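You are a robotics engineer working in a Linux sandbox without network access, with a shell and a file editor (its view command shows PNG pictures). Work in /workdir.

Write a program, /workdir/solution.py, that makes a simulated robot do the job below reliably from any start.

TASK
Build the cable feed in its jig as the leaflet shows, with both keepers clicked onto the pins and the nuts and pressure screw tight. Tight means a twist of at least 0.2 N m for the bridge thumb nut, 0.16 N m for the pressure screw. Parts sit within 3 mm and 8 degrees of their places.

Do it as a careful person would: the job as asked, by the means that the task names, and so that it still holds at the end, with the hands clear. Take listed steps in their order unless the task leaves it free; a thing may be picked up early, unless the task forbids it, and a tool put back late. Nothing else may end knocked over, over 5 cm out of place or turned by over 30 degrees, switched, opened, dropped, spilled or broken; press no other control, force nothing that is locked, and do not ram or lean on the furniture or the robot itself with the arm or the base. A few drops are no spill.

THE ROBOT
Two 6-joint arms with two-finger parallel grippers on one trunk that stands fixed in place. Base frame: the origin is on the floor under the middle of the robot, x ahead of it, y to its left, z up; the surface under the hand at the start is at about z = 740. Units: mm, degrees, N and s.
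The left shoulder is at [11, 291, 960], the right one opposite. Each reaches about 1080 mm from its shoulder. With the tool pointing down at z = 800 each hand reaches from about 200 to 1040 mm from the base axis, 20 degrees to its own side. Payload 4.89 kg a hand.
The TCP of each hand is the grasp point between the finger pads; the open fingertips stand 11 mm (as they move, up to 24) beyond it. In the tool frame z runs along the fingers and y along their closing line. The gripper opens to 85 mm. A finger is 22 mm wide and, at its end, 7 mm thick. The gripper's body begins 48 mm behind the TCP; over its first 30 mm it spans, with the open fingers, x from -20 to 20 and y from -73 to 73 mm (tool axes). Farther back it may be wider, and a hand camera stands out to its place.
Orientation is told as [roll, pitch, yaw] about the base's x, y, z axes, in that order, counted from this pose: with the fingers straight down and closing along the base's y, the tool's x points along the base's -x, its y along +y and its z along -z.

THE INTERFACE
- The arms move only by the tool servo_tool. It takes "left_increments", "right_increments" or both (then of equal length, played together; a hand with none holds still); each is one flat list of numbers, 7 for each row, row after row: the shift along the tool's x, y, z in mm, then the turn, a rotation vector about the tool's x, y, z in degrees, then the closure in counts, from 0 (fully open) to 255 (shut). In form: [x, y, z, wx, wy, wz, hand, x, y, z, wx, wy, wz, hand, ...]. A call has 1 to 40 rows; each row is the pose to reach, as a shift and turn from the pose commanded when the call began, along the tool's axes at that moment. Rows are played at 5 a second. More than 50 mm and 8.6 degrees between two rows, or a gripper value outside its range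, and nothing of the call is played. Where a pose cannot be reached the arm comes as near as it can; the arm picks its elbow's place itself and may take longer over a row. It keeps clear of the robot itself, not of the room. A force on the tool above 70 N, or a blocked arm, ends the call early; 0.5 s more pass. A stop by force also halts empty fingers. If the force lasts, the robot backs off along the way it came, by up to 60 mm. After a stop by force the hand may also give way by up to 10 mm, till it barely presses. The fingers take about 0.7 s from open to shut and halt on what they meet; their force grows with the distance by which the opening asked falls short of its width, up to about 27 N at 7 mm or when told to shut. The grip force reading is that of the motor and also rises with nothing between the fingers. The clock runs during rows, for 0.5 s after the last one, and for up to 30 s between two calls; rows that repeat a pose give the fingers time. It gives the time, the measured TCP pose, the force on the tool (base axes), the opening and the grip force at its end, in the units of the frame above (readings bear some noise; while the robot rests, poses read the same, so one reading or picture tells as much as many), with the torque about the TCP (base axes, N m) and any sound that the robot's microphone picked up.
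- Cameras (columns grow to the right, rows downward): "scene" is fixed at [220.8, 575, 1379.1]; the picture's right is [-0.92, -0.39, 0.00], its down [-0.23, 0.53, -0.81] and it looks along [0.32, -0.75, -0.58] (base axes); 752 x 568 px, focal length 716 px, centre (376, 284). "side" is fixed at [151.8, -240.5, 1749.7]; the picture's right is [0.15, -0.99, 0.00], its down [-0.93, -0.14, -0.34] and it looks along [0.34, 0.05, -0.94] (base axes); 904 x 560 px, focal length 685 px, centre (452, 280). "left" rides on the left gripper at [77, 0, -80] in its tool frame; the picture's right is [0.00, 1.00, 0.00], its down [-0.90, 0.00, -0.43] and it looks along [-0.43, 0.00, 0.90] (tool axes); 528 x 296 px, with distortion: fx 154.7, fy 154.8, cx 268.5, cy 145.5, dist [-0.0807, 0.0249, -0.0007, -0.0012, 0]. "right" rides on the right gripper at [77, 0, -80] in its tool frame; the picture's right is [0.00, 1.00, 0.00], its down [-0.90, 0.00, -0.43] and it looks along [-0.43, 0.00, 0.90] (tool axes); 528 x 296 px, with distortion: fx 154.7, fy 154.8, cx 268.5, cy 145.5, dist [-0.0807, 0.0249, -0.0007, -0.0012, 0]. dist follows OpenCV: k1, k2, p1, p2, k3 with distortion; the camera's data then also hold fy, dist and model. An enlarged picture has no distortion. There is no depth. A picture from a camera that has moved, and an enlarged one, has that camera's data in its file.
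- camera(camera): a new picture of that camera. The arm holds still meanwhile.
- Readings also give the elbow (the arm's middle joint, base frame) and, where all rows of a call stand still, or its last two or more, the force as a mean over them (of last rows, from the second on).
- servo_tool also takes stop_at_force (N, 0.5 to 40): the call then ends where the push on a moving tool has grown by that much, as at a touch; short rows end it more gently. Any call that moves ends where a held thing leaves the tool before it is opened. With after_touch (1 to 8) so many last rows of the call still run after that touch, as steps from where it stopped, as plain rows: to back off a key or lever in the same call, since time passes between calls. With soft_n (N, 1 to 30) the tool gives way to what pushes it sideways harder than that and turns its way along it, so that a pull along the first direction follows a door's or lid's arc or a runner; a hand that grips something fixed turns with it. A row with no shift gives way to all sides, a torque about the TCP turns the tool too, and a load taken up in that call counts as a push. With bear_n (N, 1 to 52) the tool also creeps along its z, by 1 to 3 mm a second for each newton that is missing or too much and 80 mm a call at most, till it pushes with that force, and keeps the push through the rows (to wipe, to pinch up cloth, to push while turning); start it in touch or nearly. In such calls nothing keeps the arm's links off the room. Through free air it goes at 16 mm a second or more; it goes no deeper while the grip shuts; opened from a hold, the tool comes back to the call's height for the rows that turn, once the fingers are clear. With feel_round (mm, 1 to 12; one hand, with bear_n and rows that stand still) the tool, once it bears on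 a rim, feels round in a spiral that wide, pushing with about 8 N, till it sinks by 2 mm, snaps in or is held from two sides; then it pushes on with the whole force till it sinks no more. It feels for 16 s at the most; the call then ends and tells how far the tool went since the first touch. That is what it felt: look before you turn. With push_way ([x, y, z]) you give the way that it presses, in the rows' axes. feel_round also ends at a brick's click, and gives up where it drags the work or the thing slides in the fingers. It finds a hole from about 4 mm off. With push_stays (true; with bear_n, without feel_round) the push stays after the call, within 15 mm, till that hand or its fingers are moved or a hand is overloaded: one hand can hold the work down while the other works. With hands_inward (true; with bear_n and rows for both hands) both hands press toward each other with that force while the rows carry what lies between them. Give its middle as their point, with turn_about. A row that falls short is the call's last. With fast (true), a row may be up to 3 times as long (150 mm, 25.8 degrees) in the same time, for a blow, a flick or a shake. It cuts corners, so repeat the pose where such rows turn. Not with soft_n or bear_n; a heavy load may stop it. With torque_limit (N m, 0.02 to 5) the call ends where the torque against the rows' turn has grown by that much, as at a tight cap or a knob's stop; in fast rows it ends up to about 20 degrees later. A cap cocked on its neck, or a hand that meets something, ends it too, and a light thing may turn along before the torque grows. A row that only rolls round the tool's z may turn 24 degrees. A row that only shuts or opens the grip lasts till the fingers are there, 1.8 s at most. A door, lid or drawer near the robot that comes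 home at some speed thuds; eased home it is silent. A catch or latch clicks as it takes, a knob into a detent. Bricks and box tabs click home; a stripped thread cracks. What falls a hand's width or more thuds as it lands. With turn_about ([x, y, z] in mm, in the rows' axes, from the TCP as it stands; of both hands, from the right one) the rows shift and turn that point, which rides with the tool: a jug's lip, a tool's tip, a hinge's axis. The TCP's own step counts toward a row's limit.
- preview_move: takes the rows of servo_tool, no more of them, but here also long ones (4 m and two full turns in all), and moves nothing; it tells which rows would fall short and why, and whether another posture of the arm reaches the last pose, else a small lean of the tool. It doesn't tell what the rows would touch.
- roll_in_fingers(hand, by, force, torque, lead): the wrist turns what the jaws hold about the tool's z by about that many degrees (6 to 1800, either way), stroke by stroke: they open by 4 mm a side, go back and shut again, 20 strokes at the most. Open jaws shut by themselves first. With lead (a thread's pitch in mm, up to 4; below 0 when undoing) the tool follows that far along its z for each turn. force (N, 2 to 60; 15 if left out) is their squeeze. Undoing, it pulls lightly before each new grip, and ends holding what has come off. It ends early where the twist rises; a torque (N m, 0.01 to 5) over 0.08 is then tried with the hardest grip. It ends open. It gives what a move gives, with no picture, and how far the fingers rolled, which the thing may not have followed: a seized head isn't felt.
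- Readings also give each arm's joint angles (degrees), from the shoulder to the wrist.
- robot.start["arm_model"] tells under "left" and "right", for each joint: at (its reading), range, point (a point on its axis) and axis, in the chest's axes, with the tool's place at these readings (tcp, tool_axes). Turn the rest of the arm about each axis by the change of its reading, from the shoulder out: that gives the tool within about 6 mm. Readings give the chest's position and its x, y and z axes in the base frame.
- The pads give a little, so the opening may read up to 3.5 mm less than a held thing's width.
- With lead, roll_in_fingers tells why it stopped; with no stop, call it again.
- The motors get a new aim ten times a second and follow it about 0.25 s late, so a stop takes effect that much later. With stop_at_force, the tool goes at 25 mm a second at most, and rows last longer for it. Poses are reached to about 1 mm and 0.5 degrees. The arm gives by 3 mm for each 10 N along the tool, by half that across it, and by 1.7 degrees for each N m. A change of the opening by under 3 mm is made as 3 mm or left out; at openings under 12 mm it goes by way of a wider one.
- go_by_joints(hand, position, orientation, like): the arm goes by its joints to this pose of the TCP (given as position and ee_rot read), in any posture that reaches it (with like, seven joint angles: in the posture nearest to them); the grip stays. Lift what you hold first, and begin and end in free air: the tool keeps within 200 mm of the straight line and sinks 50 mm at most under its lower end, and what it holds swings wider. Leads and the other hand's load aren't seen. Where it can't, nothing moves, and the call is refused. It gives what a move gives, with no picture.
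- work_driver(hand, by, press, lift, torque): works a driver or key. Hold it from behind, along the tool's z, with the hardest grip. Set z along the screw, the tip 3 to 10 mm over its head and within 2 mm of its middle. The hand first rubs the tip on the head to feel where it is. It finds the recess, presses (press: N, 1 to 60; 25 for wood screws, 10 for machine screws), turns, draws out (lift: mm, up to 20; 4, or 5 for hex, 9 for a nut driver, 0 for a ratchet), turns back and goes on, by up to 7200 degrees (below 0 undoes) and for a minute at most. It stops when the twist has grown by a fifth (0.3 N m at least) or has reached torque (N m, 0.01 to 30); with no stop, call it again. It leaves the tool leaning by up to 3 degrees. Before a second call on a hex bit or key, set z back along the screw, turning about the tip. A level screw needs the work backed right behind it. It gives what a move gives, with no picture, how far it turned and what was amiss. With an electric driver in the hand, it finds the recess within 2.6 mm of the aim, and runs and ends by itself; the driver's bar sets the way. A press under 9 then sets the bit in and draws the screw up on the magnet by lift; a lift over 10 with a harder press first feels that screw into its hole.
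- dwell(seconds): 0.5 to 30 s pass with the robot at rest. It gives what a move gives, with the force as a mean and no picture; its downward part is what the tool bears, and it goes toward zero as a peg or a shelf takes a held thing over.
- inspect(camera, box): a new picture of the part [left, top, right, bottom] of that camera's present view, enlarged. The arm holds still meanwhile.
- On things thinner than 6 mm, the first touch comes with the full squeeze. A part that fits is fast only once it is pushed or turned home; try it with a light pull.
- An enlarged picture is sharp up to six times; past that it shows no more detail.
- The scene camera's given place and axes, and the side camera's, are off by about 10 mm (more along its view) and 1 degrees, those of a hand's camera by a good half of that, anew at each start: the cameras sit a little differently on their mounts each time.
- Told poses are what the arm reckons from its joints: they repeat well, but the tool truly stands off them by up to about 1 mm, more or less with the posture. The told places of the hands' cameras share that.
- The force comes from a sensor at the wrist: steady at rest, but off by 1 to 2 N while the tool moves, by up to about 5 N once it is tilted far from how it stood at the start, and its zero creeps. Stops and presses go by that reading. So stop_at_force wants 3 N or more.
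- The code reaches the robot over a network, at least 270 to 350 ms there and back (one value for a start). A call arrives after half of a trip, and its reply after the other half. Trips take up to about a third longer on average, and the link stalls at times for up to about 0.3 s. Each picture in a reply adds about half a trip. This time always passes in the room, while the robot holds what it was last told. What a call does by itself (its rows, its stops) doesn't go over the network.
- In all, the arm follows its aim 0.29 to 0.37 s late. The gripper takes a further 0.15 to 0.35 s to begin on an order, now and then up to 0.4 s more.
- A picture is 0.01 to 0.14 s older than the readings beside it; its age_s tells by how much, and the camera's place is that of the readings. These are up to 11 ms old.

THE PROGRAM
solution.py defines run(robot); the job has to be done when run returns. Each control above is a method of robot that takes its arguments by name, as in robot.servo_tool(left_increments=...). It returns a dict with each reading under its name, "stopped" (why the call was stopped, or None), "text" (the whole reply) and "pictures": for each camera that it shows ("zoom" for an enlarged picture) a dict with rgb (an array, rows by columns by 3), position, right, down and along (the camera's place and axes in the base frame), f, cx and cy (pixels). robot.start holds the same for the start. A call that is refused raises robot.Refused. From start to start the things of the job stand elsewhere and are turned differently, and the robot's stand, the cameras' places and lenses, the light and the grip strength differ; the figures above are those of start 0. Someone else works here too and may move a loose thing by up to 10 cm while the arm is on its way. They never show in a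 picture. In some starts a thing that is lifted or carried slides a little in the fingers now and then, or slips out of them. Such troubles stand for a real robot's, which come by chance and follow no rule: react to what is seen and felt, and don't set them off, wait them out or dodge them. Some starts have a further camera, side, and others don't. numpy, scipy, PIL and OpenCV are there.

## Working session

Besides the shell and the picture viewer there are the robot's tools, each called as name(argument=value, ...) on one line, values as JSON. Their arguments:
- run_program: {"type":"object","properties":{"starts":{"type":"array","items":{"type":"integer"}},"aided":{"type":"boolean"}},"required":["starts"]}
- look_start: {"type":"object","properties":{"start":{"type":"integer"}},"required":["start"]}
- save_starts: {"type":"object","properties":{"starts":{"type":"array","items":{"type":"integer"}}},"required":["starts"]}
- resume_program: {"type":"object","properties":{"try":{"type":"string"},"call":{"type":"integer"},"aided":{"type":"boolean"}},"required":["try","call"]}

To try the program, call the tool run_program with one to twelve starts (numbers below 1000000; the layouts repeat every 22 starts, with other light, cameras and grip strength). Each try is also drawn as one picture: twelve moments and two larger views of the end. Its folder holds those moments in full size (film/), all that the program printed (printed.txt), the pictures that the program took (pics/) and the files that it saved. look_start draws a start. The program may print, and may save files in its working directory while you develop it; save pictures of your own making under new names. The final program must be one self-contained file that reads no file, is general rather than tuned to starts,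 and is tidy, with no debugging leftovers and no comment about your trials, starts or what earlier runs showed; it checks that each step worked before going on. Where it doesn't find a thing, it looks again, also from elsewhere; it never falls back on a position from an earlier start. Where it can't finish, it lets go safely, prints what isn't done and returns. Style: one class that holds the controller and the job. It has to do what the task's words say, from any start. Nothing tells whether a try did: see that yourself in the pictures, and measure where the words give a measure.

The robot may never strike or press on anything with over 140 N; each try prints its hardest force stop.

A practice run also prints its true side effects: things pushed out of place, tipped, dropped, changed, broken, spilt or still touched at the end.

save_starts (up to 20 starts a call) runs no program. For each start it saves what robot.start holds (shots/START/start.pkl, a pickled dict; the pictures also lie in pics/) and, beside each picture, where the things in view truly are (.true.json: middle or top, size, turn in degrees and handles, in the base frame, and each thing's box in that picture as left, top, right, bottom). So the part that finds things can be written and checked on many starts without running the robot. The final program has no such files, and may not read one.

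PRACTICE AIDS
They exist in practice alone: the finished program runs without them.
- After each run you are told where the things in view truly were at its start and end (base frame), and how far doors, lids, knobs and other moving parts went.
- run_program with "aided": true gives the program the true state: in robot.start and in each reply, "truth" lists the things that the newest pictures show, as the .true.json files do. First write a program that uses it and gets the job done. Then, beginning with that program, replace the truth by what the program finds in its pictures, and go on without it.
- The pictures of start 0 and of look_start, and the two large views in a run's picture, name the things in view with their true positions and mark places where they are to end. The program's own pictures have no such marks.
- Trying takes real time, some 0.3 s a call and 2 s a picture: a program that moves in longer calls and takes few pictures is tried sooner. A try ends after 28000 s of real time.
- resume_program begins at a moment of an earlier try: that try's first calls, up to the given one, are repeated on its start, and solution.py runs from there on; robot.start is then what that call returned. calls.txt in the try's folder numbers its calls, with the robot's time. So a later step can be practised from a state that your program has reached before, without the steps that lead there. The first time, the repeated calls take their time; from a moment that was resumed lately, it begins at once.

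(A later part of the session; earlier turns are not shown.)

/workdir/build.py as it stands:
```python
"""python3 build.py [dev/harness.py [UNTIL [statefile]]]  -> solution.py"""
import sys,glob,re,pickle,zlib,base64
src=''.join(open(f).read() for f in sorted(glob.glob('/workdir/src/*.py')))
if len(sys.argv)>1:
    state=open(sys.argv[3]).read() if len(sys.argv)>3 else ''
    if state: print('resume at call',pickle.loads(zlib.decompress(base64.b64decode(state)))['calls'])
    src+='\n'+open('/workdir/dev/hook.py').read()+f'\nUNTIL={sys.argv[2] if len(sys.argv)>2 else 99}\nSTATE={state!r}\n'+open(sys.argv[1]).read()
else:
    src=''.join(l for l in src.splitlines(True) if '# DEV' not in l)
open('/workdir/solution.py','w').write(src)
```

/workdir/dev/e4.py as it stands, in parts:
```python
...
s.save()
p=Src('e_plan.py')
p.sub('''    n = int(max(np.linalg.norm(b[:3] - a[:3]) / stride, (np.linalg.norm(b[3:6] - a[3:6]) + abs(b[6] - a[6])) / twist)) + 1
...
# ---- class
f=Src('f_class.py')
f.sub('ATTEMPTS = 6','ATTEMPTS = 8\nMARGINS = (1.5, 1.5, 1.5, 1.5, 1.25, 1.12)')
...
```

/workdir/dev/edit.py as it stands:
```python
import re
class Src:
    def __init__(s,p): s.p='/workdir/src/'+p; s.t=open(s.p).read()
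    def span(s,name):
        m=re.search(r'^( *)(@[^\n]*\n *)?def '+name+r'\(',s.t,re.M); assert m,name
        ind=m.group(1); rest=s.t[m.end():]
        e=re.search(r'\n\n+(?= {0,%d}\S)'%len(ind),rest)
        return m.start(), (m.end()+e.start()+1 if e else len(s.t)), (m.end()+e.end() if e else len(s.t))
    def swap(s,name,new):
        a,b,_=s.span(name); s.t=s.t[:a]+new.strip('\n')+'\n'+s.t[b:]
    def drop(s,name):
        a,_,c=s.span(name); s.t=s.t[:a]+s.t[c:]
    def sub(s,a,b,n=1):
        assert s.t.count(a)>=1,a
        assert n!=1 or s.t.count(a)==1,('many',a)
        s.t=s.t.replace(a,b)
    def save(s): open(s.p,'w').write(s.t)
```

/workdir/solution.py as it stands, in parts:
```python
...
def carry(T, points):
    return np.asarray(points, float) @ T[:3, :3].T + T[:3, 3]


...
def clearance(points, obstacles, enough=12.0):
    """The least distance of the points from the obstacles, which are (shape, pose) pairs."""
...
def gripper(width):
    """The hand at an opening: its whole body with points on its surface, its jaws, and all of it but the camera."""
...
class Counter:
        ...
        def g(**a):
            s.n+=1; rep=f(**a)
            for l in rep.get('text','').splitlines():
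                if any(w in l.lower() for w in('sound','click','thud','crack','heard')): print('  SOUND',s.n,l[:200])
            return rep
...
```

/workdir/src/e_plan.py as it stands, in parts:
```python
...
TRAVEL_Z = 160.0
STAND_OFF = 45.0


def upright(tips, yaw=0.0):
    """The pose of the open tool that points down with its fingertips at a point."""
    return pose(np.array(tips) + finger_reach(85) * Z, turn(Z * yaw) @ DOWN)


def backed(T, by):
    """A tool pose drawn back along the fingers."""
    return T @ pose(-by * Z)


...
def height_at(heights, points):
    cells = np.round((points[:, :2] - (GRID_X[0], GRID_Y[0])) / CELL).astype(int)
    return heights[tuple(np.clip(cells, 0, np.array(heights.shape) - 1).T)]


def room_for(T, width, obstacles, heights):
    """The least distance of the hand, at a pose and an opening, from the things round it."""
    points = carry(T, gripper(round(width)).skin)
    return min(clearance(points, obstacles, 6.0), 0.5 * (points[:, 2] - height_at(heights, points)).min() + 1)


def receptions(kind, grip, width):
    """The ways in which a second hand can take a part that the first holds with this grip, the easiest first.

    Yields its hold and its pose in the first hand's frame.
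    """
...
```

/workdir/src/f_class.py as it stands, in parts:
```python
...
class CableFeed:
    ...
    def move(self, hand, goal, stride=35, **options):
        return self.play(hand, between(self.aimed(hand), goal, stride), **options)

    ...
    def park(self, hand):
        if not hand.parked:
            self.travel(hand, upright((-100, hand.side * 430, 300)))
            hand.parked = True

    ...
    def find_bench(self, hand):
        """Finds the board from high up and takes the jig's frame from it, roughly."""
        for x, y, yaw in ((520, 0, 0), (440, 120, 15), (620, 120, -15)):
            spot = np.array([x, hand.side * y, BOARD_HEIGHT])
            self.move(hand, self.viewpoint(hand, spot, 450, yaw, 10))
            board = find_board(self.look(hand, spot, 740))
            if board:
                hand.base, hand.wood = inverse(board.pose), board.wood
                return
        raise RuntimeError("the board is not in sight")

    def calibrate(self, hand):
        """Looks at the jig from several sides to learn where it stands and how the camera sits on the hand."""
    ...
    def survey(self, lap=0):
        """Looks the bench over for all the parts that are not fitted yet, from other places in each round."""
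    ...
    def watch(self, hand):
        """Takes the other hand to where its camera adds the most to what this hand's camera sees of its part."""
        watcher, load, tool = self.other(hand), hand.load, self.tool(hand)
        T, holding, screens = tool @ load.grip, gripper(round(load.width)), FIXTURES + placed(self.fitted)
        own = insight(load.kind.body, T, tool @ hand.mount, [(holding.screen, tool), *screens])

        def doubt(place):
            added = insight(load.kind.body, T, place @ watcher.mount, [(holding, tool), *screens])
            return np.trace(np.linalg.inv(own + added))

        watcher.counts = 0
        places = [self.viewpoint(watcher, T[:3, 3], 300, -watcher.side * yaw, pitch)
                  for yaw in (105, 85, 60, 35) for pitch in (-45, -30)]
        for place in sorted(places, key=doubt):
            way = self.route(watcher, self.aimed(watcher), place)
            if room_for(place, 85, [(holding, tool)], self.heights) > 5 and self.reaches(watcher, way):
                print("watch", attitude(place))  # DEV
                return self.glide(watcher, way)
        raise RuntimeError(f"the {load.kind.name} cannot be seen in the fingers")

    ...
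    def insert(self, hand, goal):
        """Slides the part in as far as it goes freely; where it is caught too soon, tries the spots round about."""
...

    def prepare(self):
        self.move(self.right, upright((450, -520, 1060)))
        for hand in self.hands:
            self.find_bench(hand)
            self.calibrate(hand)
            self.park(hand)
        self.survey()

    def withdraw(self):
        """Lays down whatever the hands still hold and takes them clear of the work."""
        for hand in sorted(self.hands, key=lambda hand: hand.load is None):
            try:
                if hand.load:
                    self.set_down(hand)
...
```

View /workdir/pics/m.png

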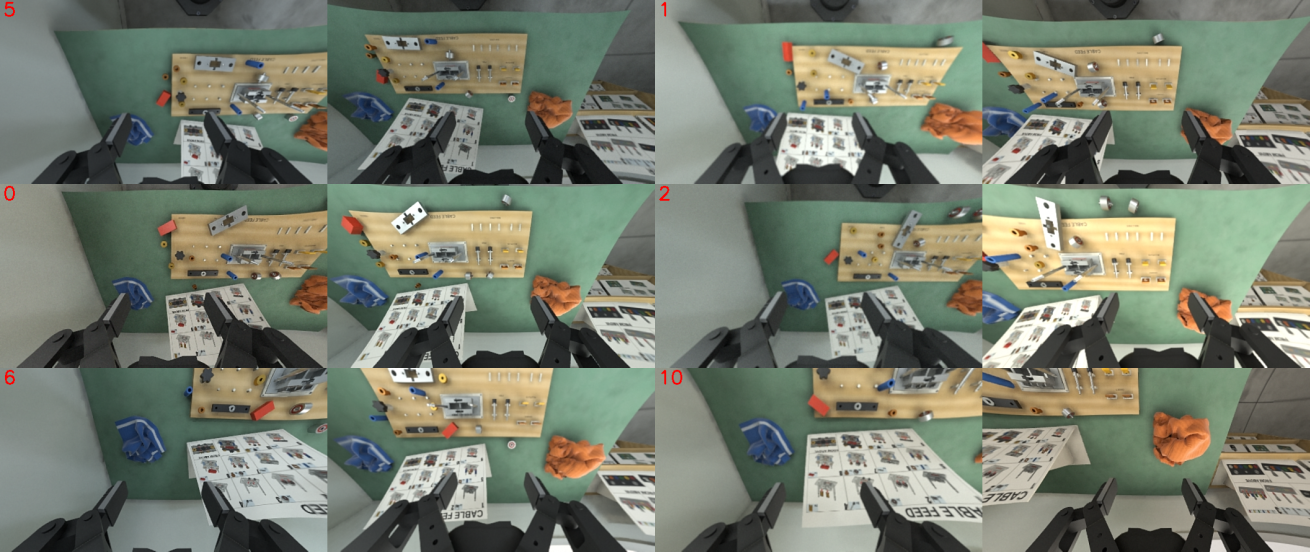

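```bash
cd /workdir && cat > /tmp/e5.py <<'E'
import sys; sys.path.insert(0,'/workdir/dev')
from edit import Src
s=Src('f_class.py')
s.swap('prepare','''
    def prepare(self):
        """Finds the jig with each hand in turn, the other keeping to its own side, and then finds the parts."""
        self.move(self.right, upright((450, -350, 1060)))
        for hand, other in itertools.permutations(self.hands):
            self.find_bench(hand)
            if not other.parked:
                other.base = hand.base
                self.park(other)
            self.calibrate(hand)
            self.park(hand)
        self.survey()
''')
s.sub('''        for x, y, yaw in ((520, 0, 0)''','''        hand.base = np.eye(4)
        for x, y, yaw in ((520, 0, 0)''')
s.save()
s=Src('e_plan.py')
s.sub('STAND_OFF = 45.0\n','STAND_OFF = 45.0\nWRIST_BACK, WRIST_RANGE = 242.0, 520.0\n')
s.swap('room_for','''
def room_for(T, width, obstacles, heights):
    """The least distance of the hand, at a pose and an opening, from the things round it and from its bounds.

    The wrist has to stay within a range to either side of the jig, or the forearm could meet a wall.
    """
    points = carry(T, gripper(round(width)).skin)
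    return min(clearance(points, obstacles, 6.0), 0.5 * (points[:, 2] - height_at(heights, points)).min() + 1,
               WRIST_RANGE - abs(backed(T, WRIST_BACK)[1, 3]))
''')
s.save()
E
python3 /tmp/e5.py; python3 build.py dev/h_stress.py; python3 - <<'E'
import runpy,os
os.chdir('/tmp'); g=runpy.run_path('/workdir/solution.py'); g['print']('x')
E
```

```text
(no output)
```

run_program(starts=[45,46,47,50,52,55,58,62], aided=true)

```text
start 45: the program ran to its end; ended at 2465 s after 855 calls; force stops 0; side effects: none; picture: runs/022_start45/film.png
truly, at the start (base frame, mm): lower roller middle [437.0, 343.0, 758.0], turned -65.0 degrees; axle pin middle [624.0, 220.0, 770.0], turned -90.0 degrees; cable guide middle [670.0, 330.0, 774.0], turned -90.0 degrees; spring sleeve middle [647.0, -102.0, 784.0], turned 44.0 degrees; post bushing middle [690.0, 9.0, 769.0], turned 136.0 degrees; lower roller middle [527.0, 115.0, 775.0], turned 12.0 degrees; axle pin middle [624.0, 270.0, 770.0], turned -90.0 degrees; cable guide middle [670.0, 388.0, 774.0], turned -90.0 degrees; spring sleeve middle [701.0, -204.0, 784.0], turned 170.0 degrees; post bushing middle [558.0, -256.0, 752.0], turned 136.0 degrees; roller yoke middle [517.0, -29.0, 769.0], turned -112.0 degrees; top roller middle [684.0, 114.0, 775.0], turned -152.0 degrees; roller hood middle [479.0, -252.0, 757.0], turned 178.0 degrees; feed bridge middle [695.0, -90.0, 770.0], turned -90.0 degrees; pin keeper middle [600.0, 330.0, 776.0], turned -90.0 degrees; bridge thumb nut middle [561.0, -155.0, 765.0], turned 163.0 degrees
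truly, at the end (base frame, mm): lower roller middle [611.0, 74.0, 787.0], turned -91.0 degrees; axle pin middle [609.0, 116.0, 788.0], turned -90.0 degrees; cable guide middle [628.0, 95.0, 803.0], turned -90.0 degrees; spring sleeve middle [611.0, 152.0, 794.0], turned 47.0 degrees; post bushing middle [611.0, 152.0, 835.0], turned -139.0 degrees; lower roller middle [611.0, 116.0, 787.0], turned 90.0 degrees; axle pin middle [609.0, 74.0, 788.0], turned -91.0 degrees; cable guide middle [592.0, 95.0, 803.0], turned -90.0 degrees; spring sleeve middle [610.0, 38.0, 794.0], turned 163.0 degrees; post bushing middle [610.0, 38.0, 835.0], turned 56.0 degrees; roller yoke middle [610.0, 95.0, 833.0], turned 90.0 degrees; top roller middle [609.0, 95.0, 831.0], turned 90.0 degrees; roller hood middle [610.0, 95.0, 847.0], turned 90.0 degrees; feed bridge middle [610.0, 95.0, 870.0], turned -91.0 degrees; pin keeper middle [639.0, 116.0, 799.0], turned -90.0 degrees; bridge thumb nut middle [611.0, 152.0, 881.0], turned -140.0 degrees
FAILED at 19

start 46: the program ran to its end; ended at 2767 s after 992 calls; force stops 0; side effects: none; picture: runs/022_start46/film.png
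truly, at the start (base frame, mm): lower roller middle [578.0, -94.0, 775.0], turned 27.0 degrees; axle pin middle [674.0, 20.0, 770.0], turned -90.0 degrees; cable guide middle [720.0, 130.0, 774.0], turned -90.0 degrees; spring sleeve middle [629.0, -345.0, 784.0], turned 13.0 degrees; post bushing middle [550.0, -273.0, 769.0], turned 24.0 degrees; lower roller middle [479.0, 97.0, 758.0], turned 154.0 degrees; axle pin middle [674.0, 70.0, 770.0], turned -90.0 degrees; cable guide middle [720.0, 188.0, 774.0], turned -90.0 degrees; spring sleeve middle [738.0, -168.0, 784.0], turned 101.0 degrees; post bushing middle [597.0, -262.0, 769.0], turned 4.0 degrees; roller yoke middle [533.0, -167.0, 769.0], turned -15.0 degrees; top roller middle [471.0, 15.0, 758.0], turned -4.0 degrees; roller hood middle [653.0, -473.0, 750.0], turned 138.0 degrees; feed bridge middle [745.0, -290.0, 770.0], turned -90.0 degrees; pin keeper middle [650.0, 130.0, 776.0], turned -90.0 degrees; bridge thumb nut middle [539.0, -389.0, 765.0], turned 131.0 degrees
truly, at the end (base frame, mm): lower roller middle [661.0, -84.0, 787.0], turned 90.0 degrees; axle pin middle [659.0, -84.0, 788.0], turned -90.0 degrees; cable guide middle [678.0, -105.0, 803.0], turned -90.0 degrees; spring sleeve middle [660.0, -162.0, 794.0], turned 28.0 degrees; post bushing middle [660.0, -162.0, 835.0], turned 22.0 degrees; lower roller middle [661.0, -126.0, 787.0], turned 90.0 degrees; axle pin middle [659.0, -126.0, 788.0], turned 90.0 degrees; cable guide middle [642.0, -105.0, 803.0], turned -90.0 degrees; spring sleeve middle [661.0, -48.0, 794.0], turned 105.0 degrees; post bushing middle [661.0, -48.0, 835.0], turned 3.0 degrees; roller yoke middle [660.0, -105.0, 833.0], turned -90.0 degrees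; top roller middle [660.0, -105.0, 831.0], turned -90.0 degrees; roller hood middle [660.0, -105.0, 847.0], turned 90.0 degrees; feed bridge middle [660.0, -104.0, 870.0], turned -90.0 degrees; pin keeper middle [689.0, -84.0, 799.0], turned -91.0 degrees; bridge thumb nut middle [660.0, -162.0, 881.0], turned -157.0 degrees
FAILED at 19

start 47: the program ran to its end; ended at 3694 s after 1400 calls; force stops 0; side effects: none; picture: runs/022_start47/film.png
truly, at the start (base frame, mm): lower roller middle [536.0, 282.0, 775.0], turned 155.0 degrees; axle pin middle [624.0, 170.0, 770.0], turned -90.0 degrees; cable guide middle [670.0, 280.0, 774.0], turned -90.0 degrees; spring sleeve middle [481.0, -205.0, 784.0], turned -150.0 degrees; post bushing middle [550.0, -135.0, 769.0], turned 28.0 degrees; lower roller middle [499.0, 119.0, 775.0], turned 118.0 degrees; axle pin middle [624.0, 220.0, 770.0], turned -90.0 degrees; cable guide middle [670.0, 338.0, 774.0], turned -90.0 degrees; spring sleeve middle [491.0, -101.0, 784.0], turned -92.0 degrees; post bushing middle [484.0, -158.0, 769.0], turned 120.0 degrees; roller yoke middle [487.0, -23.0, 769.0], turned 13.0 degrees; top roller middle [728.0, 247.0, 775.0], turned 11.0 degrees; roller hood middle [484.0, -315.0, 750.0], turned 22.0 degrees; feed bridge middle [695.0, -140.0, 770.0], turned -90.0 degrees; pin keeper middle [600.0, 280.0, 776.0], turned -90.0 degrees; bridge thumb nut middle [557.0, -232.0, 765.0], turned -62.0 degrees
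truly, at the end (base frame, mm): lower roller middle [611.0, 24.0, 787.0], turned 89.0 degrees; axle pin middle [609.0, 66.0, 788.0], turned -90.0 degrees; cable guide middle [628.0, 44.0, 803.0], turned -91.0 degrees; spring sleeve middle [610.0, -12.0, 794.0], turned -137.0 degrees; post bushing middle [611.0, 102.0, 835.0], turned 25.0 degrees; lower roller middle [611.0, 66.0, 787.0], turned -90.0 degrees; axle pin middle [609.0, 24.0, 788.0], turned -91.0 degrees; cable guide middle [592.0, 45.0, 803.0], turned -90.0 degrees; spring sleeve middle [611.0, 102.0, 794.0], turned -107.0 degrees; post bushing middle [610.0, -12.0, 835.0], turned 133.0 degrees; roller yoke middle [610.0, 45.0, 833.0], turned -90.0 degrees; top roller middle [610.0, 46.0, 831.0], turned -91.0 degrees; roller hood middle [610.0, 45.0, 847.0], turned -91.0 degrees; feed bridge middle [611.0, 45.0, 870.0], turned 90.0 degrees; pin keeper middle [639.0, 66.0, 799.0], turned -91.0 degrees; bridge thumb nut middle [610.0, -12.0, 881.0], turned 7.0 degrees
FAILED at 19

start 50: the program ran to its end; ended at 2668 s after 1204 calls; force stops 0; side effects: none; picture: runs/022_start50/film.png
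truly, at the start (base frame, mm): lower roller middle [546.0, 7.0, 775.0], turned -2.0 degrees; axle pin middle [474.0, 70.0, 770.0], turned -90.0 degrees; cable guide middle [520.0, 180.0, 774.0], turned -90.0 degrees; spring sleeve middle [411.0, -201.0, 784.0], turned -68.0 degrees; post bushing middle [409.0, -334.0, 769.0], turned 70.0 degrees; lower roller middle [616.0, 149.0, 750.0], turned -90.0 degrees; axle pin middle [474.0, 120.0, 770.0], turned -90.0 degrees; cable guide middle [520.0, 238.0, 774.0], turned -90.0 degrees; spring sleeve middle [497.0, -403.0, 767.0], turned -25.0 degrees; post bushing middle [554.0, -352.0, 769.0], turned 26.0 degrees; roller yoke middle [357.0, -215.0, 769.0], turned -90.0 degrees; top roller middle [290.0, 219.0, 758.0], turned -165.0 degrees; roller hood middle [550.0, -116.0, 767.0], turned 129.0 degrees; feed bridge middle [545.0, -240.0, 770.0], turned -90.0 degrees; pin keeper middle [450.0, 180.0, 776.0], turned -90.0 degrees; bridge thumb nut middle [370.0, -110.0, 765.0], turned -39.0 degrees
truly, at the end (base frame, mm): lower roller middle [462.0, -34.0, 787.0], turned 90.0 degrees; axle pin middle [460.0, -34.0, 788.0], turned -90.0 degrees; cable guide middle [479.0, -55.0, 803.0], turned 90.0 degrees; spring sleeve middle [461.0, 2.0, 794.0], turned -50.0 degrees; post bushing middle [409.0, -334.0, 769.0], turned 70.0 degrees; lower roller middle [461.0, -76.0, 787.0], turned -90.0 degrees; axle pin middle [460.0, -76.0, 788.0], turned -90.0 degrees; cable guide middle [442.0, -55.0, 803.0], turned -90.0 degrees; spring sleeve middle [461.0, -112.0, 794.0], turned -18.0 degrees; post bushing middle [554.0, -352.0, 769.0], turned 26.0 degrees; roller yoke middle [461.0, -55.0, 833.0], turned -90.0 degrees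; top roller middle [398.0, 335.0, 758.0], turned -129.0 degrees; roller hood middle [550.0, -116.0, 767.0], turned 129.0 degrees; feed bridge middle [545.0, -240.0, 770.0], turned -90.0 degrees; pin keeper middle [489.0, -34.0, 799.0], turned -90.0 degrees; bridge thumb nut middle [370.0, -110.0, 765.0], turned -39.0 degrees
FAILED at 11

start 52: the program ran to its end; ended at 2924 s after 1074 calls; force stops 0; side effects: none; picture: runs/022_start52/film.png
truly, at the start (base frame, mm): lower roller middle [686.0, -5.0, 775.0], turned -94.0 degrees; axle pin middle [624.0, 70.0, 770.0], turned -90.0 degrees; cable guide middle [670.0, 180.0, 774.0], turned -90.0 degrees; spring sleeve middle [549.0, -341.0, 784.0], turned -102.0 degrees; post bushing middle [482.0, -424.0, 752.0], turned 37.0 degrees; lower roller middle [489.0, -46.0, 775.0], turned 126.0 degrees; axle pin middle [624.0, 120.0, 770.0], turned -90.0 degrees; cable guide middle [670.0, 238.0, 774.0], turned -90.0 degrees; spring sleeve middle [558.0, -232.0, 784.0], turned 65.0 degrees; post bushing middle [554.0, -301.0, 769.0], turned 64.0 degrees; roller yoke middle [485.0, -225.0, 769.0], turned -91.0 degrees; top roller middle [556.0, 212.0, 775.0], turned 4.0 degrees; roller hood middle [698.0, -381.0, 767.0], turned 35.0 degrees; feed bridge middle [695.0, -240.0, 770.0], turned -90.0 degrees; pin keeper middle [600.0, 180.0, 776.0], turned -90.0 degrees; bridge thumb nut middle [693.0, -119.0, 765.0], turned -113.0 degrees
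truly, at the end (base frame, mm): lower roller middle [611.0, -76.0, 787.0], turned 90.0 degrees; axle pin middle [609.0, -34.0, 788.0], turned -90.0 degrees; cable guide middle [628.0, -55.0, 803.0], turned 90.0 degrees; spring sleeve middle [610.0, -112.0, 794.0], turned -105.0 degrees; post bushing middle [610.0, -112.0, 835.0], turned 29.0 degrees; lower roller middle [611.0, -34.0, 787.0], turned -90.0 degrees; axle pin middle [609.0, -76.0, 788.0], turned -90.0 degrees; cable guide middle [592.0, -55.0, 803.0], turned -90.0 degrees; spring sleeve middle [611.0, 2.0, 794.0], turned 63.0 degrees; post bushing middle [611.0, 2.0, 835.0], turned 70.0 degrees; roller yoke middle [610.0, -55.0, 833.0], turned -90.0 degrees; top roller middle [611.0, -55.0, 831.0], turned -90.0 degrees; roller hood middle [610.0, -55.0, 847.0], turned -90.0 degrees; feed bridge middle [610.0, -55.0, 870.0], turned -90.0 degrees; pin keeper middle [639.0, -76.0, 799.0], turned -90.0 degrees; bridge thumb nut middle [611.0, 2.0, 881.0], turned -157.0 degrees
FAILED at 18

start 55: the program ran to its end; ended at 6044 s after 1200 calls; force stops 0; side effects: none; picture: runs/022_start55/film.png
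truly, at the start (base frame, mm): lower roller middle [605.0, 96.0, 775.0], turned -178.0 degrees; axle pin middle [524.0, 20.0, 770.0], turned -90.0 degrees; cable guide middle [570.0, 130.0, 774.0], turned -90.0 degrees; spring sleeve middle [414.0, -467.0, 767.0], turned -92.0 degrees; post bushing middle [585.0, -479.0, 752.0], turned -165.0 degrees; lower roller middle [321.0, 189.0, 758.0], turned 74.0 degrees; axle pin middle [524.0, 70.0, 770.0], turned -90.0 degrees; cable guide middle [570.0, 188.0, 774.0], turned -90.0 degrees; spring sleeve middle [398.0, -241.0, 784.0], turned -126.0 degrees; post bushing middle [483.0, -453.0, 752.0], turned -76.0 degrees; roller yoke middle [415.0, -370.0, 769.0], turned -83.0 degrees; top roller middle [387.0, -25.0, 775.0], turned -52.0 degrees; roller hood middle [621.0, -162.0, 767.0], turned 116.0 degrees; feed bridge middle [595.0, -290.0, 770.0], turned -90.0 degrees; pin keeper middle [500.0, 130.0, 776.0], turned -90.0 degrees; bridge thumb nut middle [566.0, -394.0, 765.0], turned 16.0 degrees
truly, at the end (base frame, mm): lower roller middle [511.0, -83.0, 787.0], turned -90.0 degrees; axle pin middle [509.0, -83.0, 788.0], turned -90.0 degrees; cable guide middle [528.0, -104.0, 803.0], turned -90.0 degrees; spring sleeve middle [509.0, -162.0, 794.0], turned -83.0 degrees; post bushing middle [509.0, -162.0, 835.0], turned 54.0 degrees; lower roller middle [511.0, -126.0, 787.0], turned -91.0 degrees; axle pin middle [509.0, -126.0, 788.0], turned -91.0 degrees; cable guide middle [492.0, -104.0, 803.0], turned -90.0 degrees; spring sleeve middle [510.0, -48.0, 794.0], turned -137.0 degrees; post bushing middle [510.0, -48.0, 835.0], turned 5.0 degrees; roller yoke middle [509.0, -105.0, 833.0], turned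 -90.0 degrees; top roller middle [510.0, -105.0, 831.0], turned -90.0 degrees; roller hood middle [509.0, -105.0, 847.0], turned 90.0 degrees; feed bridge middle [510.0, -105.0, 866.0], turned 90.0 degrees; pin keeper middle [539.0, -84.0, 799.0], turned -92.0 degrees; bridge thumb nut middle [510.0, -162.0, 881.0], turned 78.0 degrees
FAILED at 18

start 58: the program ran to its end; ended at 3705 s after 1322 calls; force stops 0; side effects: none; picture: runs/022_start58/film.png
truly, at the start (base frame, mm): lower roller middle [587.0, 121.0, 775.0], turned -127.0 degrees; axle pin middle [674.0, 170.0, 770.0], turned -90.0 degrees; cable guide middle [720.0, 280.0, 774.0], turned -90.0 degrees; spring sleeve middle [741.0, -300.0, 767.0], turned 54.0 degrees; post bushing middle [733.0, -23.0, 769.0], turned 89.0 degrees; lower roller middle [804.0, 88.0, 750.0], turned -124.0 degrees; axle pin middle [674.0, 220.0, 770.0], turned -90.0 degrees; cable guide middle [720.0, 338.0, 774.0], turned -90.0 degrees; spring sleeve middle [564.0, -256.0, 784.0], turned 78.0 degrees; post bushing middle [832.0, -164.0, 752.0], turned 17.0 degrees; roller yoke middle [555.0, -70.0, 769.0], turned 79.0 degrees; top roller middle [767.0, 311.0, 775.0], turned -74.0 degrees; roller hood middle [601.0, -306.0, 750.0], turned 177.0 degrees; feed bridge middle [745.0, -140.0, 770.0], turned -90.0 degrees; pin keeper middle [650.0, 280.0, 776.0], turned -90.0 degrees; bridge thumb nut middle [684.0, -114.0, 765.0], turned 143.0 degrees
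truly, at the end (base frame, mm): lower roller middle [661.0, 25.0, 787.0], turned 90.0 degrees; axle pin middle [660.0, 66.0, 788.0], turned -90.0 degrees; cable guide middle [678.0, 45.0, 803.0], turned 90.0 degrees; spring sleeve middle [660.0, -12.0, 794.0], turned 44.0 degrees; post bushing middle [661.0, 102.0, 835.0], turned 77.0 degrees; lower roller middle [661.0, 66.0, 787.0], turned -90.0 degrees; axle pin middle [659.0, 25.0, 788.0], turned -90.0 degrees; cable guide middle [642.0, 46.0, 803.0], turned -90.0 degrees; spring sleeve middle [661.0, 103.0, 794.0], turned 75.0 degrees; post bushing middle [660.0, -11.0, 835.0], turned -102.0 degrees; roller yoke middle [660.0, 46.0, 833.0], turned 90.0 degrees; top roller middle [661.0, 46.0, 831.0], turned -90.0 degrees; roller hood middle [660.0, 46.0, 847.0], turned 89.0 degrees; feed bridge middle [660.0, 46.0, 870.0], turned -90.0 degrees; pin keeper middle [691.0, 66.0, 798.0], turned -90.0 degrees; bridge thumb nut middle [660.0, -12.0, 881.0], turned -92.0 degrees
FAILED at 19

start 62: the program ran to its end; ended at 2738 s after 1067 calls; force stops 0; side effects: none; picture: runs/022_start62/film.png
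truly, at the start (base frame, mm): lower roller middle [549.0, 80.0, 775.0], turned 48.0 degrees; axle pin middle [474.0, 120.0, 770.0], turned -90.0 degrees; cable guide middle [520.0, 230.0, 774.0], turned -90.0 degrees; spring sleeve middle [529.0, -347.0, 767.0], turned 13.0 degrees; post bushing middle [427.0, -222.0, 769.0], turned -33.0 degrees; lower roller middle [343.0, 21.0, 775.0], turned -128.0 degrees; axle pin middle [474.0, 170.0, 770.0], turned -90.0 degrees; cable guide middle [520.0, 288.0, 774.0], turned -90.0 degrees; spring sleeve middle [607.0, -131.0, 750.0], turned 91.0 degrees; post bushing middle [521.0, -296.0, 769.0], turned -86.0 degrees; roller yoke middle [331.0, -175.0, 769.0], turned 67.0 degrees; top roller middle [314.0, 268.0, 775.0], turned -165.0 degrees; roller hood middle [362.0, -351.0, 761.0], turned -29.0 degrees; feed bridge middle [545.0, -190.0, 770.0], turned -90.0 degrees; pin keeper middle [450.0, 230.0, 776.0], turned -90.0 degrees; bridge thumb nut middle [473.0, -368.0, 748.0], turned -169.0 degrees
truly, at the end (base frame, mm): lower roller middle [461.0, -26.0, 787.0], turned 89.0 degrees; axle pin middle [459.0, 16.0, 788.0], turned -90.0 degrees; cable guide middle [478.0, -5.0, 803.0], turned -91.0 degrees; spring sleeve middle [459.0, -62.0, 794.0], turned 14.0 degrees; post bushing middle [461.0, 52.0, 835.0], turned -26.0 degrees; lower roller middle [461.0, 16.0, 787.0], turned -90.0 degrees; axle pin middle [459.0, -26.0, 788.0], turned -91.0 degrees; cable guide middle [442.0, -5.0, 803.0], turned -90.0 degrees; spring sleeve middle [461.0, 53.0, 794.0], turned 75.0 degrees; post bushing middle [460.0, -62.0, 835.0], turned -83.0 degrees; roller yoke middle [460.0, -5.0, 833.0], turned -90.0 degrees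; top roller middle [460.0, -4.0, 831.0], turned 90.0 degrees; roller hood middle [460.0, -5.0, 847.0], turned -91.0 degrees; feed bridge middle [460.0, -5.0, 866.0], turned -90.0 degrees; pin keeper middle [489.0, 16.0, 799.0], turned -90.0 degrees; bridge thumb nut middle [460.0, -62.0, 881.0], turned 147.0 degrees
FAILED at 17
```

```bash
cd /workdir; for f in runs/022_*/log.txt; do echo $f; awk '/^=== step/{s=$3} /Trouble|Error|crack|secured|glide missed|TWIST|blocked/{ if ($0 !~ /slipped out/) print "   ",s,":",substr($0,1,110)} /^DROP/{d=d" "s"/"$(NF-3)}  /^insert/{n[s]++} END{for(k in n) if(n[k]>3) print "    probes",k,n[k]}' $f | uniq -c | sed 's/^ *1 //'; echo "    drops $(grep -c DROP $f) snaps $(grep -c 'heard: snap' $f)"; done
```

```text
runs/022_start45/log.txt
    9 : secured -0.8503405475072299
    9 : secured -0.2564817812752693
    18 :     raise RuntimeError(f"the {part.kind.name} cannot be got at")
    18 : RuntimeError: the thumb nut cannot be got at
    drops 5 snaps 3
runs/022_start46/log.txt
    9 : secured 0.20649331149026295
    9 : glide missed [-101.3   430.15  306.43] [-100.    430.    310.61] clock: 1214.1 | left_position: [557.6, 324.7,
    9 : secured -0.4378169346493763
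    16 : Trouble: the thumb nut is no longer where it was.
    18 :     raise RuntimeError(f"the {part.kind.name} cannot be got at")
    18 : RuntimeError: the thumb nut cannot be got at
    drops 7 snaps 3
runs/022_start47/log.txt
      3     5 : Trouble: the pin keeper cannot be got at.
      2     5 : Trouble: the pin keeper does not go in.
    9 : secured -0.1365901315468676
    9 : secured -0.6249778422063486
    15 : Trouble: the feed bridge does not go in.
    18 :     raise RuntimeError(f"the {part.kind.name} cannot be got at")
    18 : RuntimeError: the thumb nut cannot be got at
    probes 5 33
    probes 15 17
    drops 8 snaps 3
runs/022_start50/log.txt
    9 : secured -0.7313040110382047
    9 : glide missed [-102.01  429.43  307.77] [-100.    430.    310.61] clock: 1210.6 | left_position: [357.8, 373.7,
    9 : secured -0.4983646318666928
      7     11 : Trouble: the top roller cannot be taken the right way.
    11 :     raise RuntimeError(f"the {kind.name} could not be fitted")
    11 : RuntimeError: the top roller could not be fitted
    drops 5 snaps 3
runs/022_start52/log.txt
    9 : secured -0.45863178136356453
    9 : secured -0.7289929359506999
    16 : Trouble: the thumb nut is no longer where it was.
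    18 : glide missed [ -0.83  -3.67 181.38] [ 64.15 -69.87 224.46] clock: 2906.3 | left_position: [608.3, -59.6, 938.7
    18 : glide missed [ -1.23  -5.07 182.57] [ 64.15 -69.87 224.46] clock: 2907.5 | left_position: [607.9, -61.0, 939.9
    18 : Trouble: the left hand was held up.
    18 : glide missed [ -1.83  -3.97 182.28] [-100.    430.    310.61] clock: 2908.7 | left_position: [607.3, -59.9, 93
    18 : glide missed [ -2.23  -3.27 182.48] [-100.    430.    310.61] clock: 2909.8 | left_position: [606.9, -59.2, 93
    18 : Trouble: the left hand was held up.
    18 : glide missed [ -3.83  -2.97 183.28] [-100.    430.    310.61] clock: 2910.9 | left_position: [605.3, -58.9, 94
    18 : glide missed [ -4.33  -2.37 183.48] [-100.    430.    310.61] clock: 2912.1 | left_position: [604.8, -58.3, 94
    18 : Trouble: the left hand was held up.
    18 : glide missed [ -5.02  -1.47 183.88] [-100.    430.    310.61] clock: 2913.2 | left_position: [604.1, -57.4, 94
    18 : glide missed [ -5.42  -0.97 184.28] [-100.    430.    310.61] clock: 2914.4 | left_position: [603.7, -56.9, 94
    18 : Trouble: the left hand was held up.
    18 : glide missed [ -7.22  -0.66 184.38] [-100.    430.    310.61] clock: 2915.5 | left_position: [601.9, -56.6, 94
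    18 : glide missed [ -7.62   0.14 185.38] [-100.    430.    310.61] clock: 2916.6 | left_position: [601.5, -55.8, 94
    18 : Trouble: the left hand was held up.
    18 : glide missed [ -8.02   0.74 185.48] [-100.    430.    310.61] clock: 2917.8 | left_position: [601.1, -55.2, 94
    18 : glide missed [ -9.92   1.04 186.49] [-100.    430.    310.61] clock: 2919.0 | left_position: [599.2, -54.9, 94
    18 : Trouble: the left hand was held up.
    18 : glide missed [-10.22   2.14 186.59] [-100.    430.    310.61] clock: 2920.1 | left_position: [598.9, -53.8, 94
    18 : glide missed [-11.02   2.74 187.39] [-100.    430.    310.61] clock: 2921.3 | left_position: [598.1, -53.2, 94
    18 : Trouble: the left hand was held up.
    18 :     raise RuntimeError(f"the {kind.name} could not be fitted")
    18 : RuntimeError: the pressure screw could not be fitted
    18 : glide missed [-12.42   2.74 187.69] [-100.    430.    310.61] clock: 2922.4 | left_position: [596.7, -53.2, 94
    18 : glide missed [-13.02   3.54 187.69] [-100.    430.    310.61] clock: 2923.6 | left_position: [596.1, -52.4, 94
    18 : Trouble: the left hand was held up.
    drops 9 snaps 3
runs/022_start55/log.txt
    6 : glide missed [-101.59  428.05  312.86] [-100.    430.    310.61] clock: 966.2 | left_position: [408.6, 322.6, 
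    9 : secured -0.43375482390966624
    9 : glide missed [-100.09  430.24  306.56] [-100.    430.    310.61] clock: 1449.0 | left_position: [410.1, 324.8,
    9 : secured -0.5391824945274806
      8     18 : Trouble: the pressure screw is not tight.
    18 :     raise RuntimeError(f"the {kind.name} could not be fitted")
    18 : RuntimeError: the pressure screw could not be fitted
    probes 18 8
    drops 9 snaps 3
runs/022_start58/log.txt
    8 : secured -0.6473603094866434
    8 : glide missed [-99.27 429.53 306.82] [-100.    430.    310.61] clock: 1549.9 | left_position: [559.6, 473.5, 10
    8 : secured -1.1124776131839411
    9 : glide missed [-102.12 -430.29  305.41] [-100.   -430.    310.61] clock: 1572.1 | left_position: [558.8, 473.7,
    9 : secured -0.5467282240260687
    9 : glide missed [-100.38  431.13  305.22] [-100.    430.    310.61] clock: 1873.7 | left_position: [558.5, 475.1,
    9 : secured -0.7130853070852794
    10 : Trouble: the roller yoke does not go in.
    18 :     raise RuntimeError(f"the {part.kind.name} cannot be got at")
    18 : RuntimeError: the thumb nut cannot be got at
    probes 10 17
    drops 10 snaps 3
runs/022_start62/log.txt
    1 : Trouble: the lower roller is no longer where it was.
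    9 : glide missed [ 78.81 293.72  74.64] [-100.    430.    310.61] clock: 1189.7 | left_position: [538.6, 288.4, 83
    9 : Trouble: the left hand was held up.
    9 : secured -0.1399362492700078
    9 : glide missed [-101.84  430.13  307.64] [-100.    430.    310.61] clock: 1369.7 | left_position: [357.4, 423.9,
    9 : glide missed [ 33.52 -21.82  99.84] [ 35.2  -21.   103.13] clock: 1375.9 | left_position: [359.7, 423.7, 1068.
    9 : secured 0.1006920772403106
    15 : Trouble: the feed bridge cannot be passed on.
    17 : glide missed [ -1.06 -57.67 182.34] [  61.37 -126.59  222.8 ] clock: 2720.1 | left_position: [459.2, -63.4, 93
    17 : glide missed [ -1.96 -58.87 182.45] [  61.37 -126.59  222.8 ] clock: 2721.2 | left_position: [458.3, -64.6, 93
    17 : Trouble: the left hand was held up.
    17 : glide missed [ -2.86 -58.36 183.35] [-100.    430.    310.61] clock: 2722.7 | left_position: [457.4, -64.1, 94
    17 : glide missed [ -3.86 -57.86 183.65] [-100.    430.    310.61] clock: 2723.9 | left_position: [456.4, -63.6, 94
    17 : Trouble: the left hand was held up.
    17 : glide missed [ -4.26 -56.56 184.45] [-100.    430.    310.61] clock: 2725.0 | left_position: [456.0, -62.3, 94
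    17 : glide missed [ -6.15 -55.65 184.35] [-100.    430.    310.61] clock: 2726.1 | left_position: [454.1, -61.4, 94
    17 : Trouble: the left hand was held up.
    17 : glide missed [ -6.95 -55.25 185.25] [-100.    430.    310.61] clock: 2727.3 | left_position: [453.3, -61.0, 94
    17 : glide missed [ -7.55 -54.05 185.44] [-100.    430.    310.61] clock: 2728.4 | left_position: [452.7, -59.8, 94
    17 : Trouble: the left hand was held up.
    17 : glide missed [ -8.35 -53.75 185.44] [-100.    430.    310.61] clock: 2729.6 | left_position: [451.9, -59.5, 94
    17 : glide missed [-10.35 -53.04 186.45] [-100.    430.    310.61] clock: 2730.7 | left_position: [449.9, -58.8, 94
    17 : Trouble: the left hand was held up.
    17 : glide missed [-11.15 -52.64 186.35] [-100.    430.    310.61] clock: 2731.8 | left_position: [449.1, -58.4, 94
    17 : glide missed [-11.64 -51.14 187.54] [-100.    430.    310.61] clock: 2732.9 | left_position: [448.6, -56.9, 94
    17 : Trouble: the left hand was held up.
    17 : glide missed [-12.74 -51.03 187.64] [-100.    430.    310.61] clock: 2734.1 | left_position: [447.5, -56.8, 94
    17 : glide missed [-13.34 -50.43 187.54] [-100.    430.    310.61] clock: 2735.2 | left_position: [446.9, -56.2, 94
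    17 : Trouble: the left hand was held up.
    17 :     raise RuntimeError(f"the {kind.name} could not be fitted")
    17 : RuntimeError: the thumb nut could not be fitted
    17 : glide missed [-14.04 -49.23 188.54] [-100.    430.    310.61] clock: 2736.3 | left_position: [446.2, -55.0, 94
    17 : glide missed [-15.74 -48.53 188.64] [-100.    430.    310.61] clock: 2737.5 | left_position: [444.5, -54.3, 94
    17 : Trouble: the left hand was held up.
    drops 7 snaps 3
```

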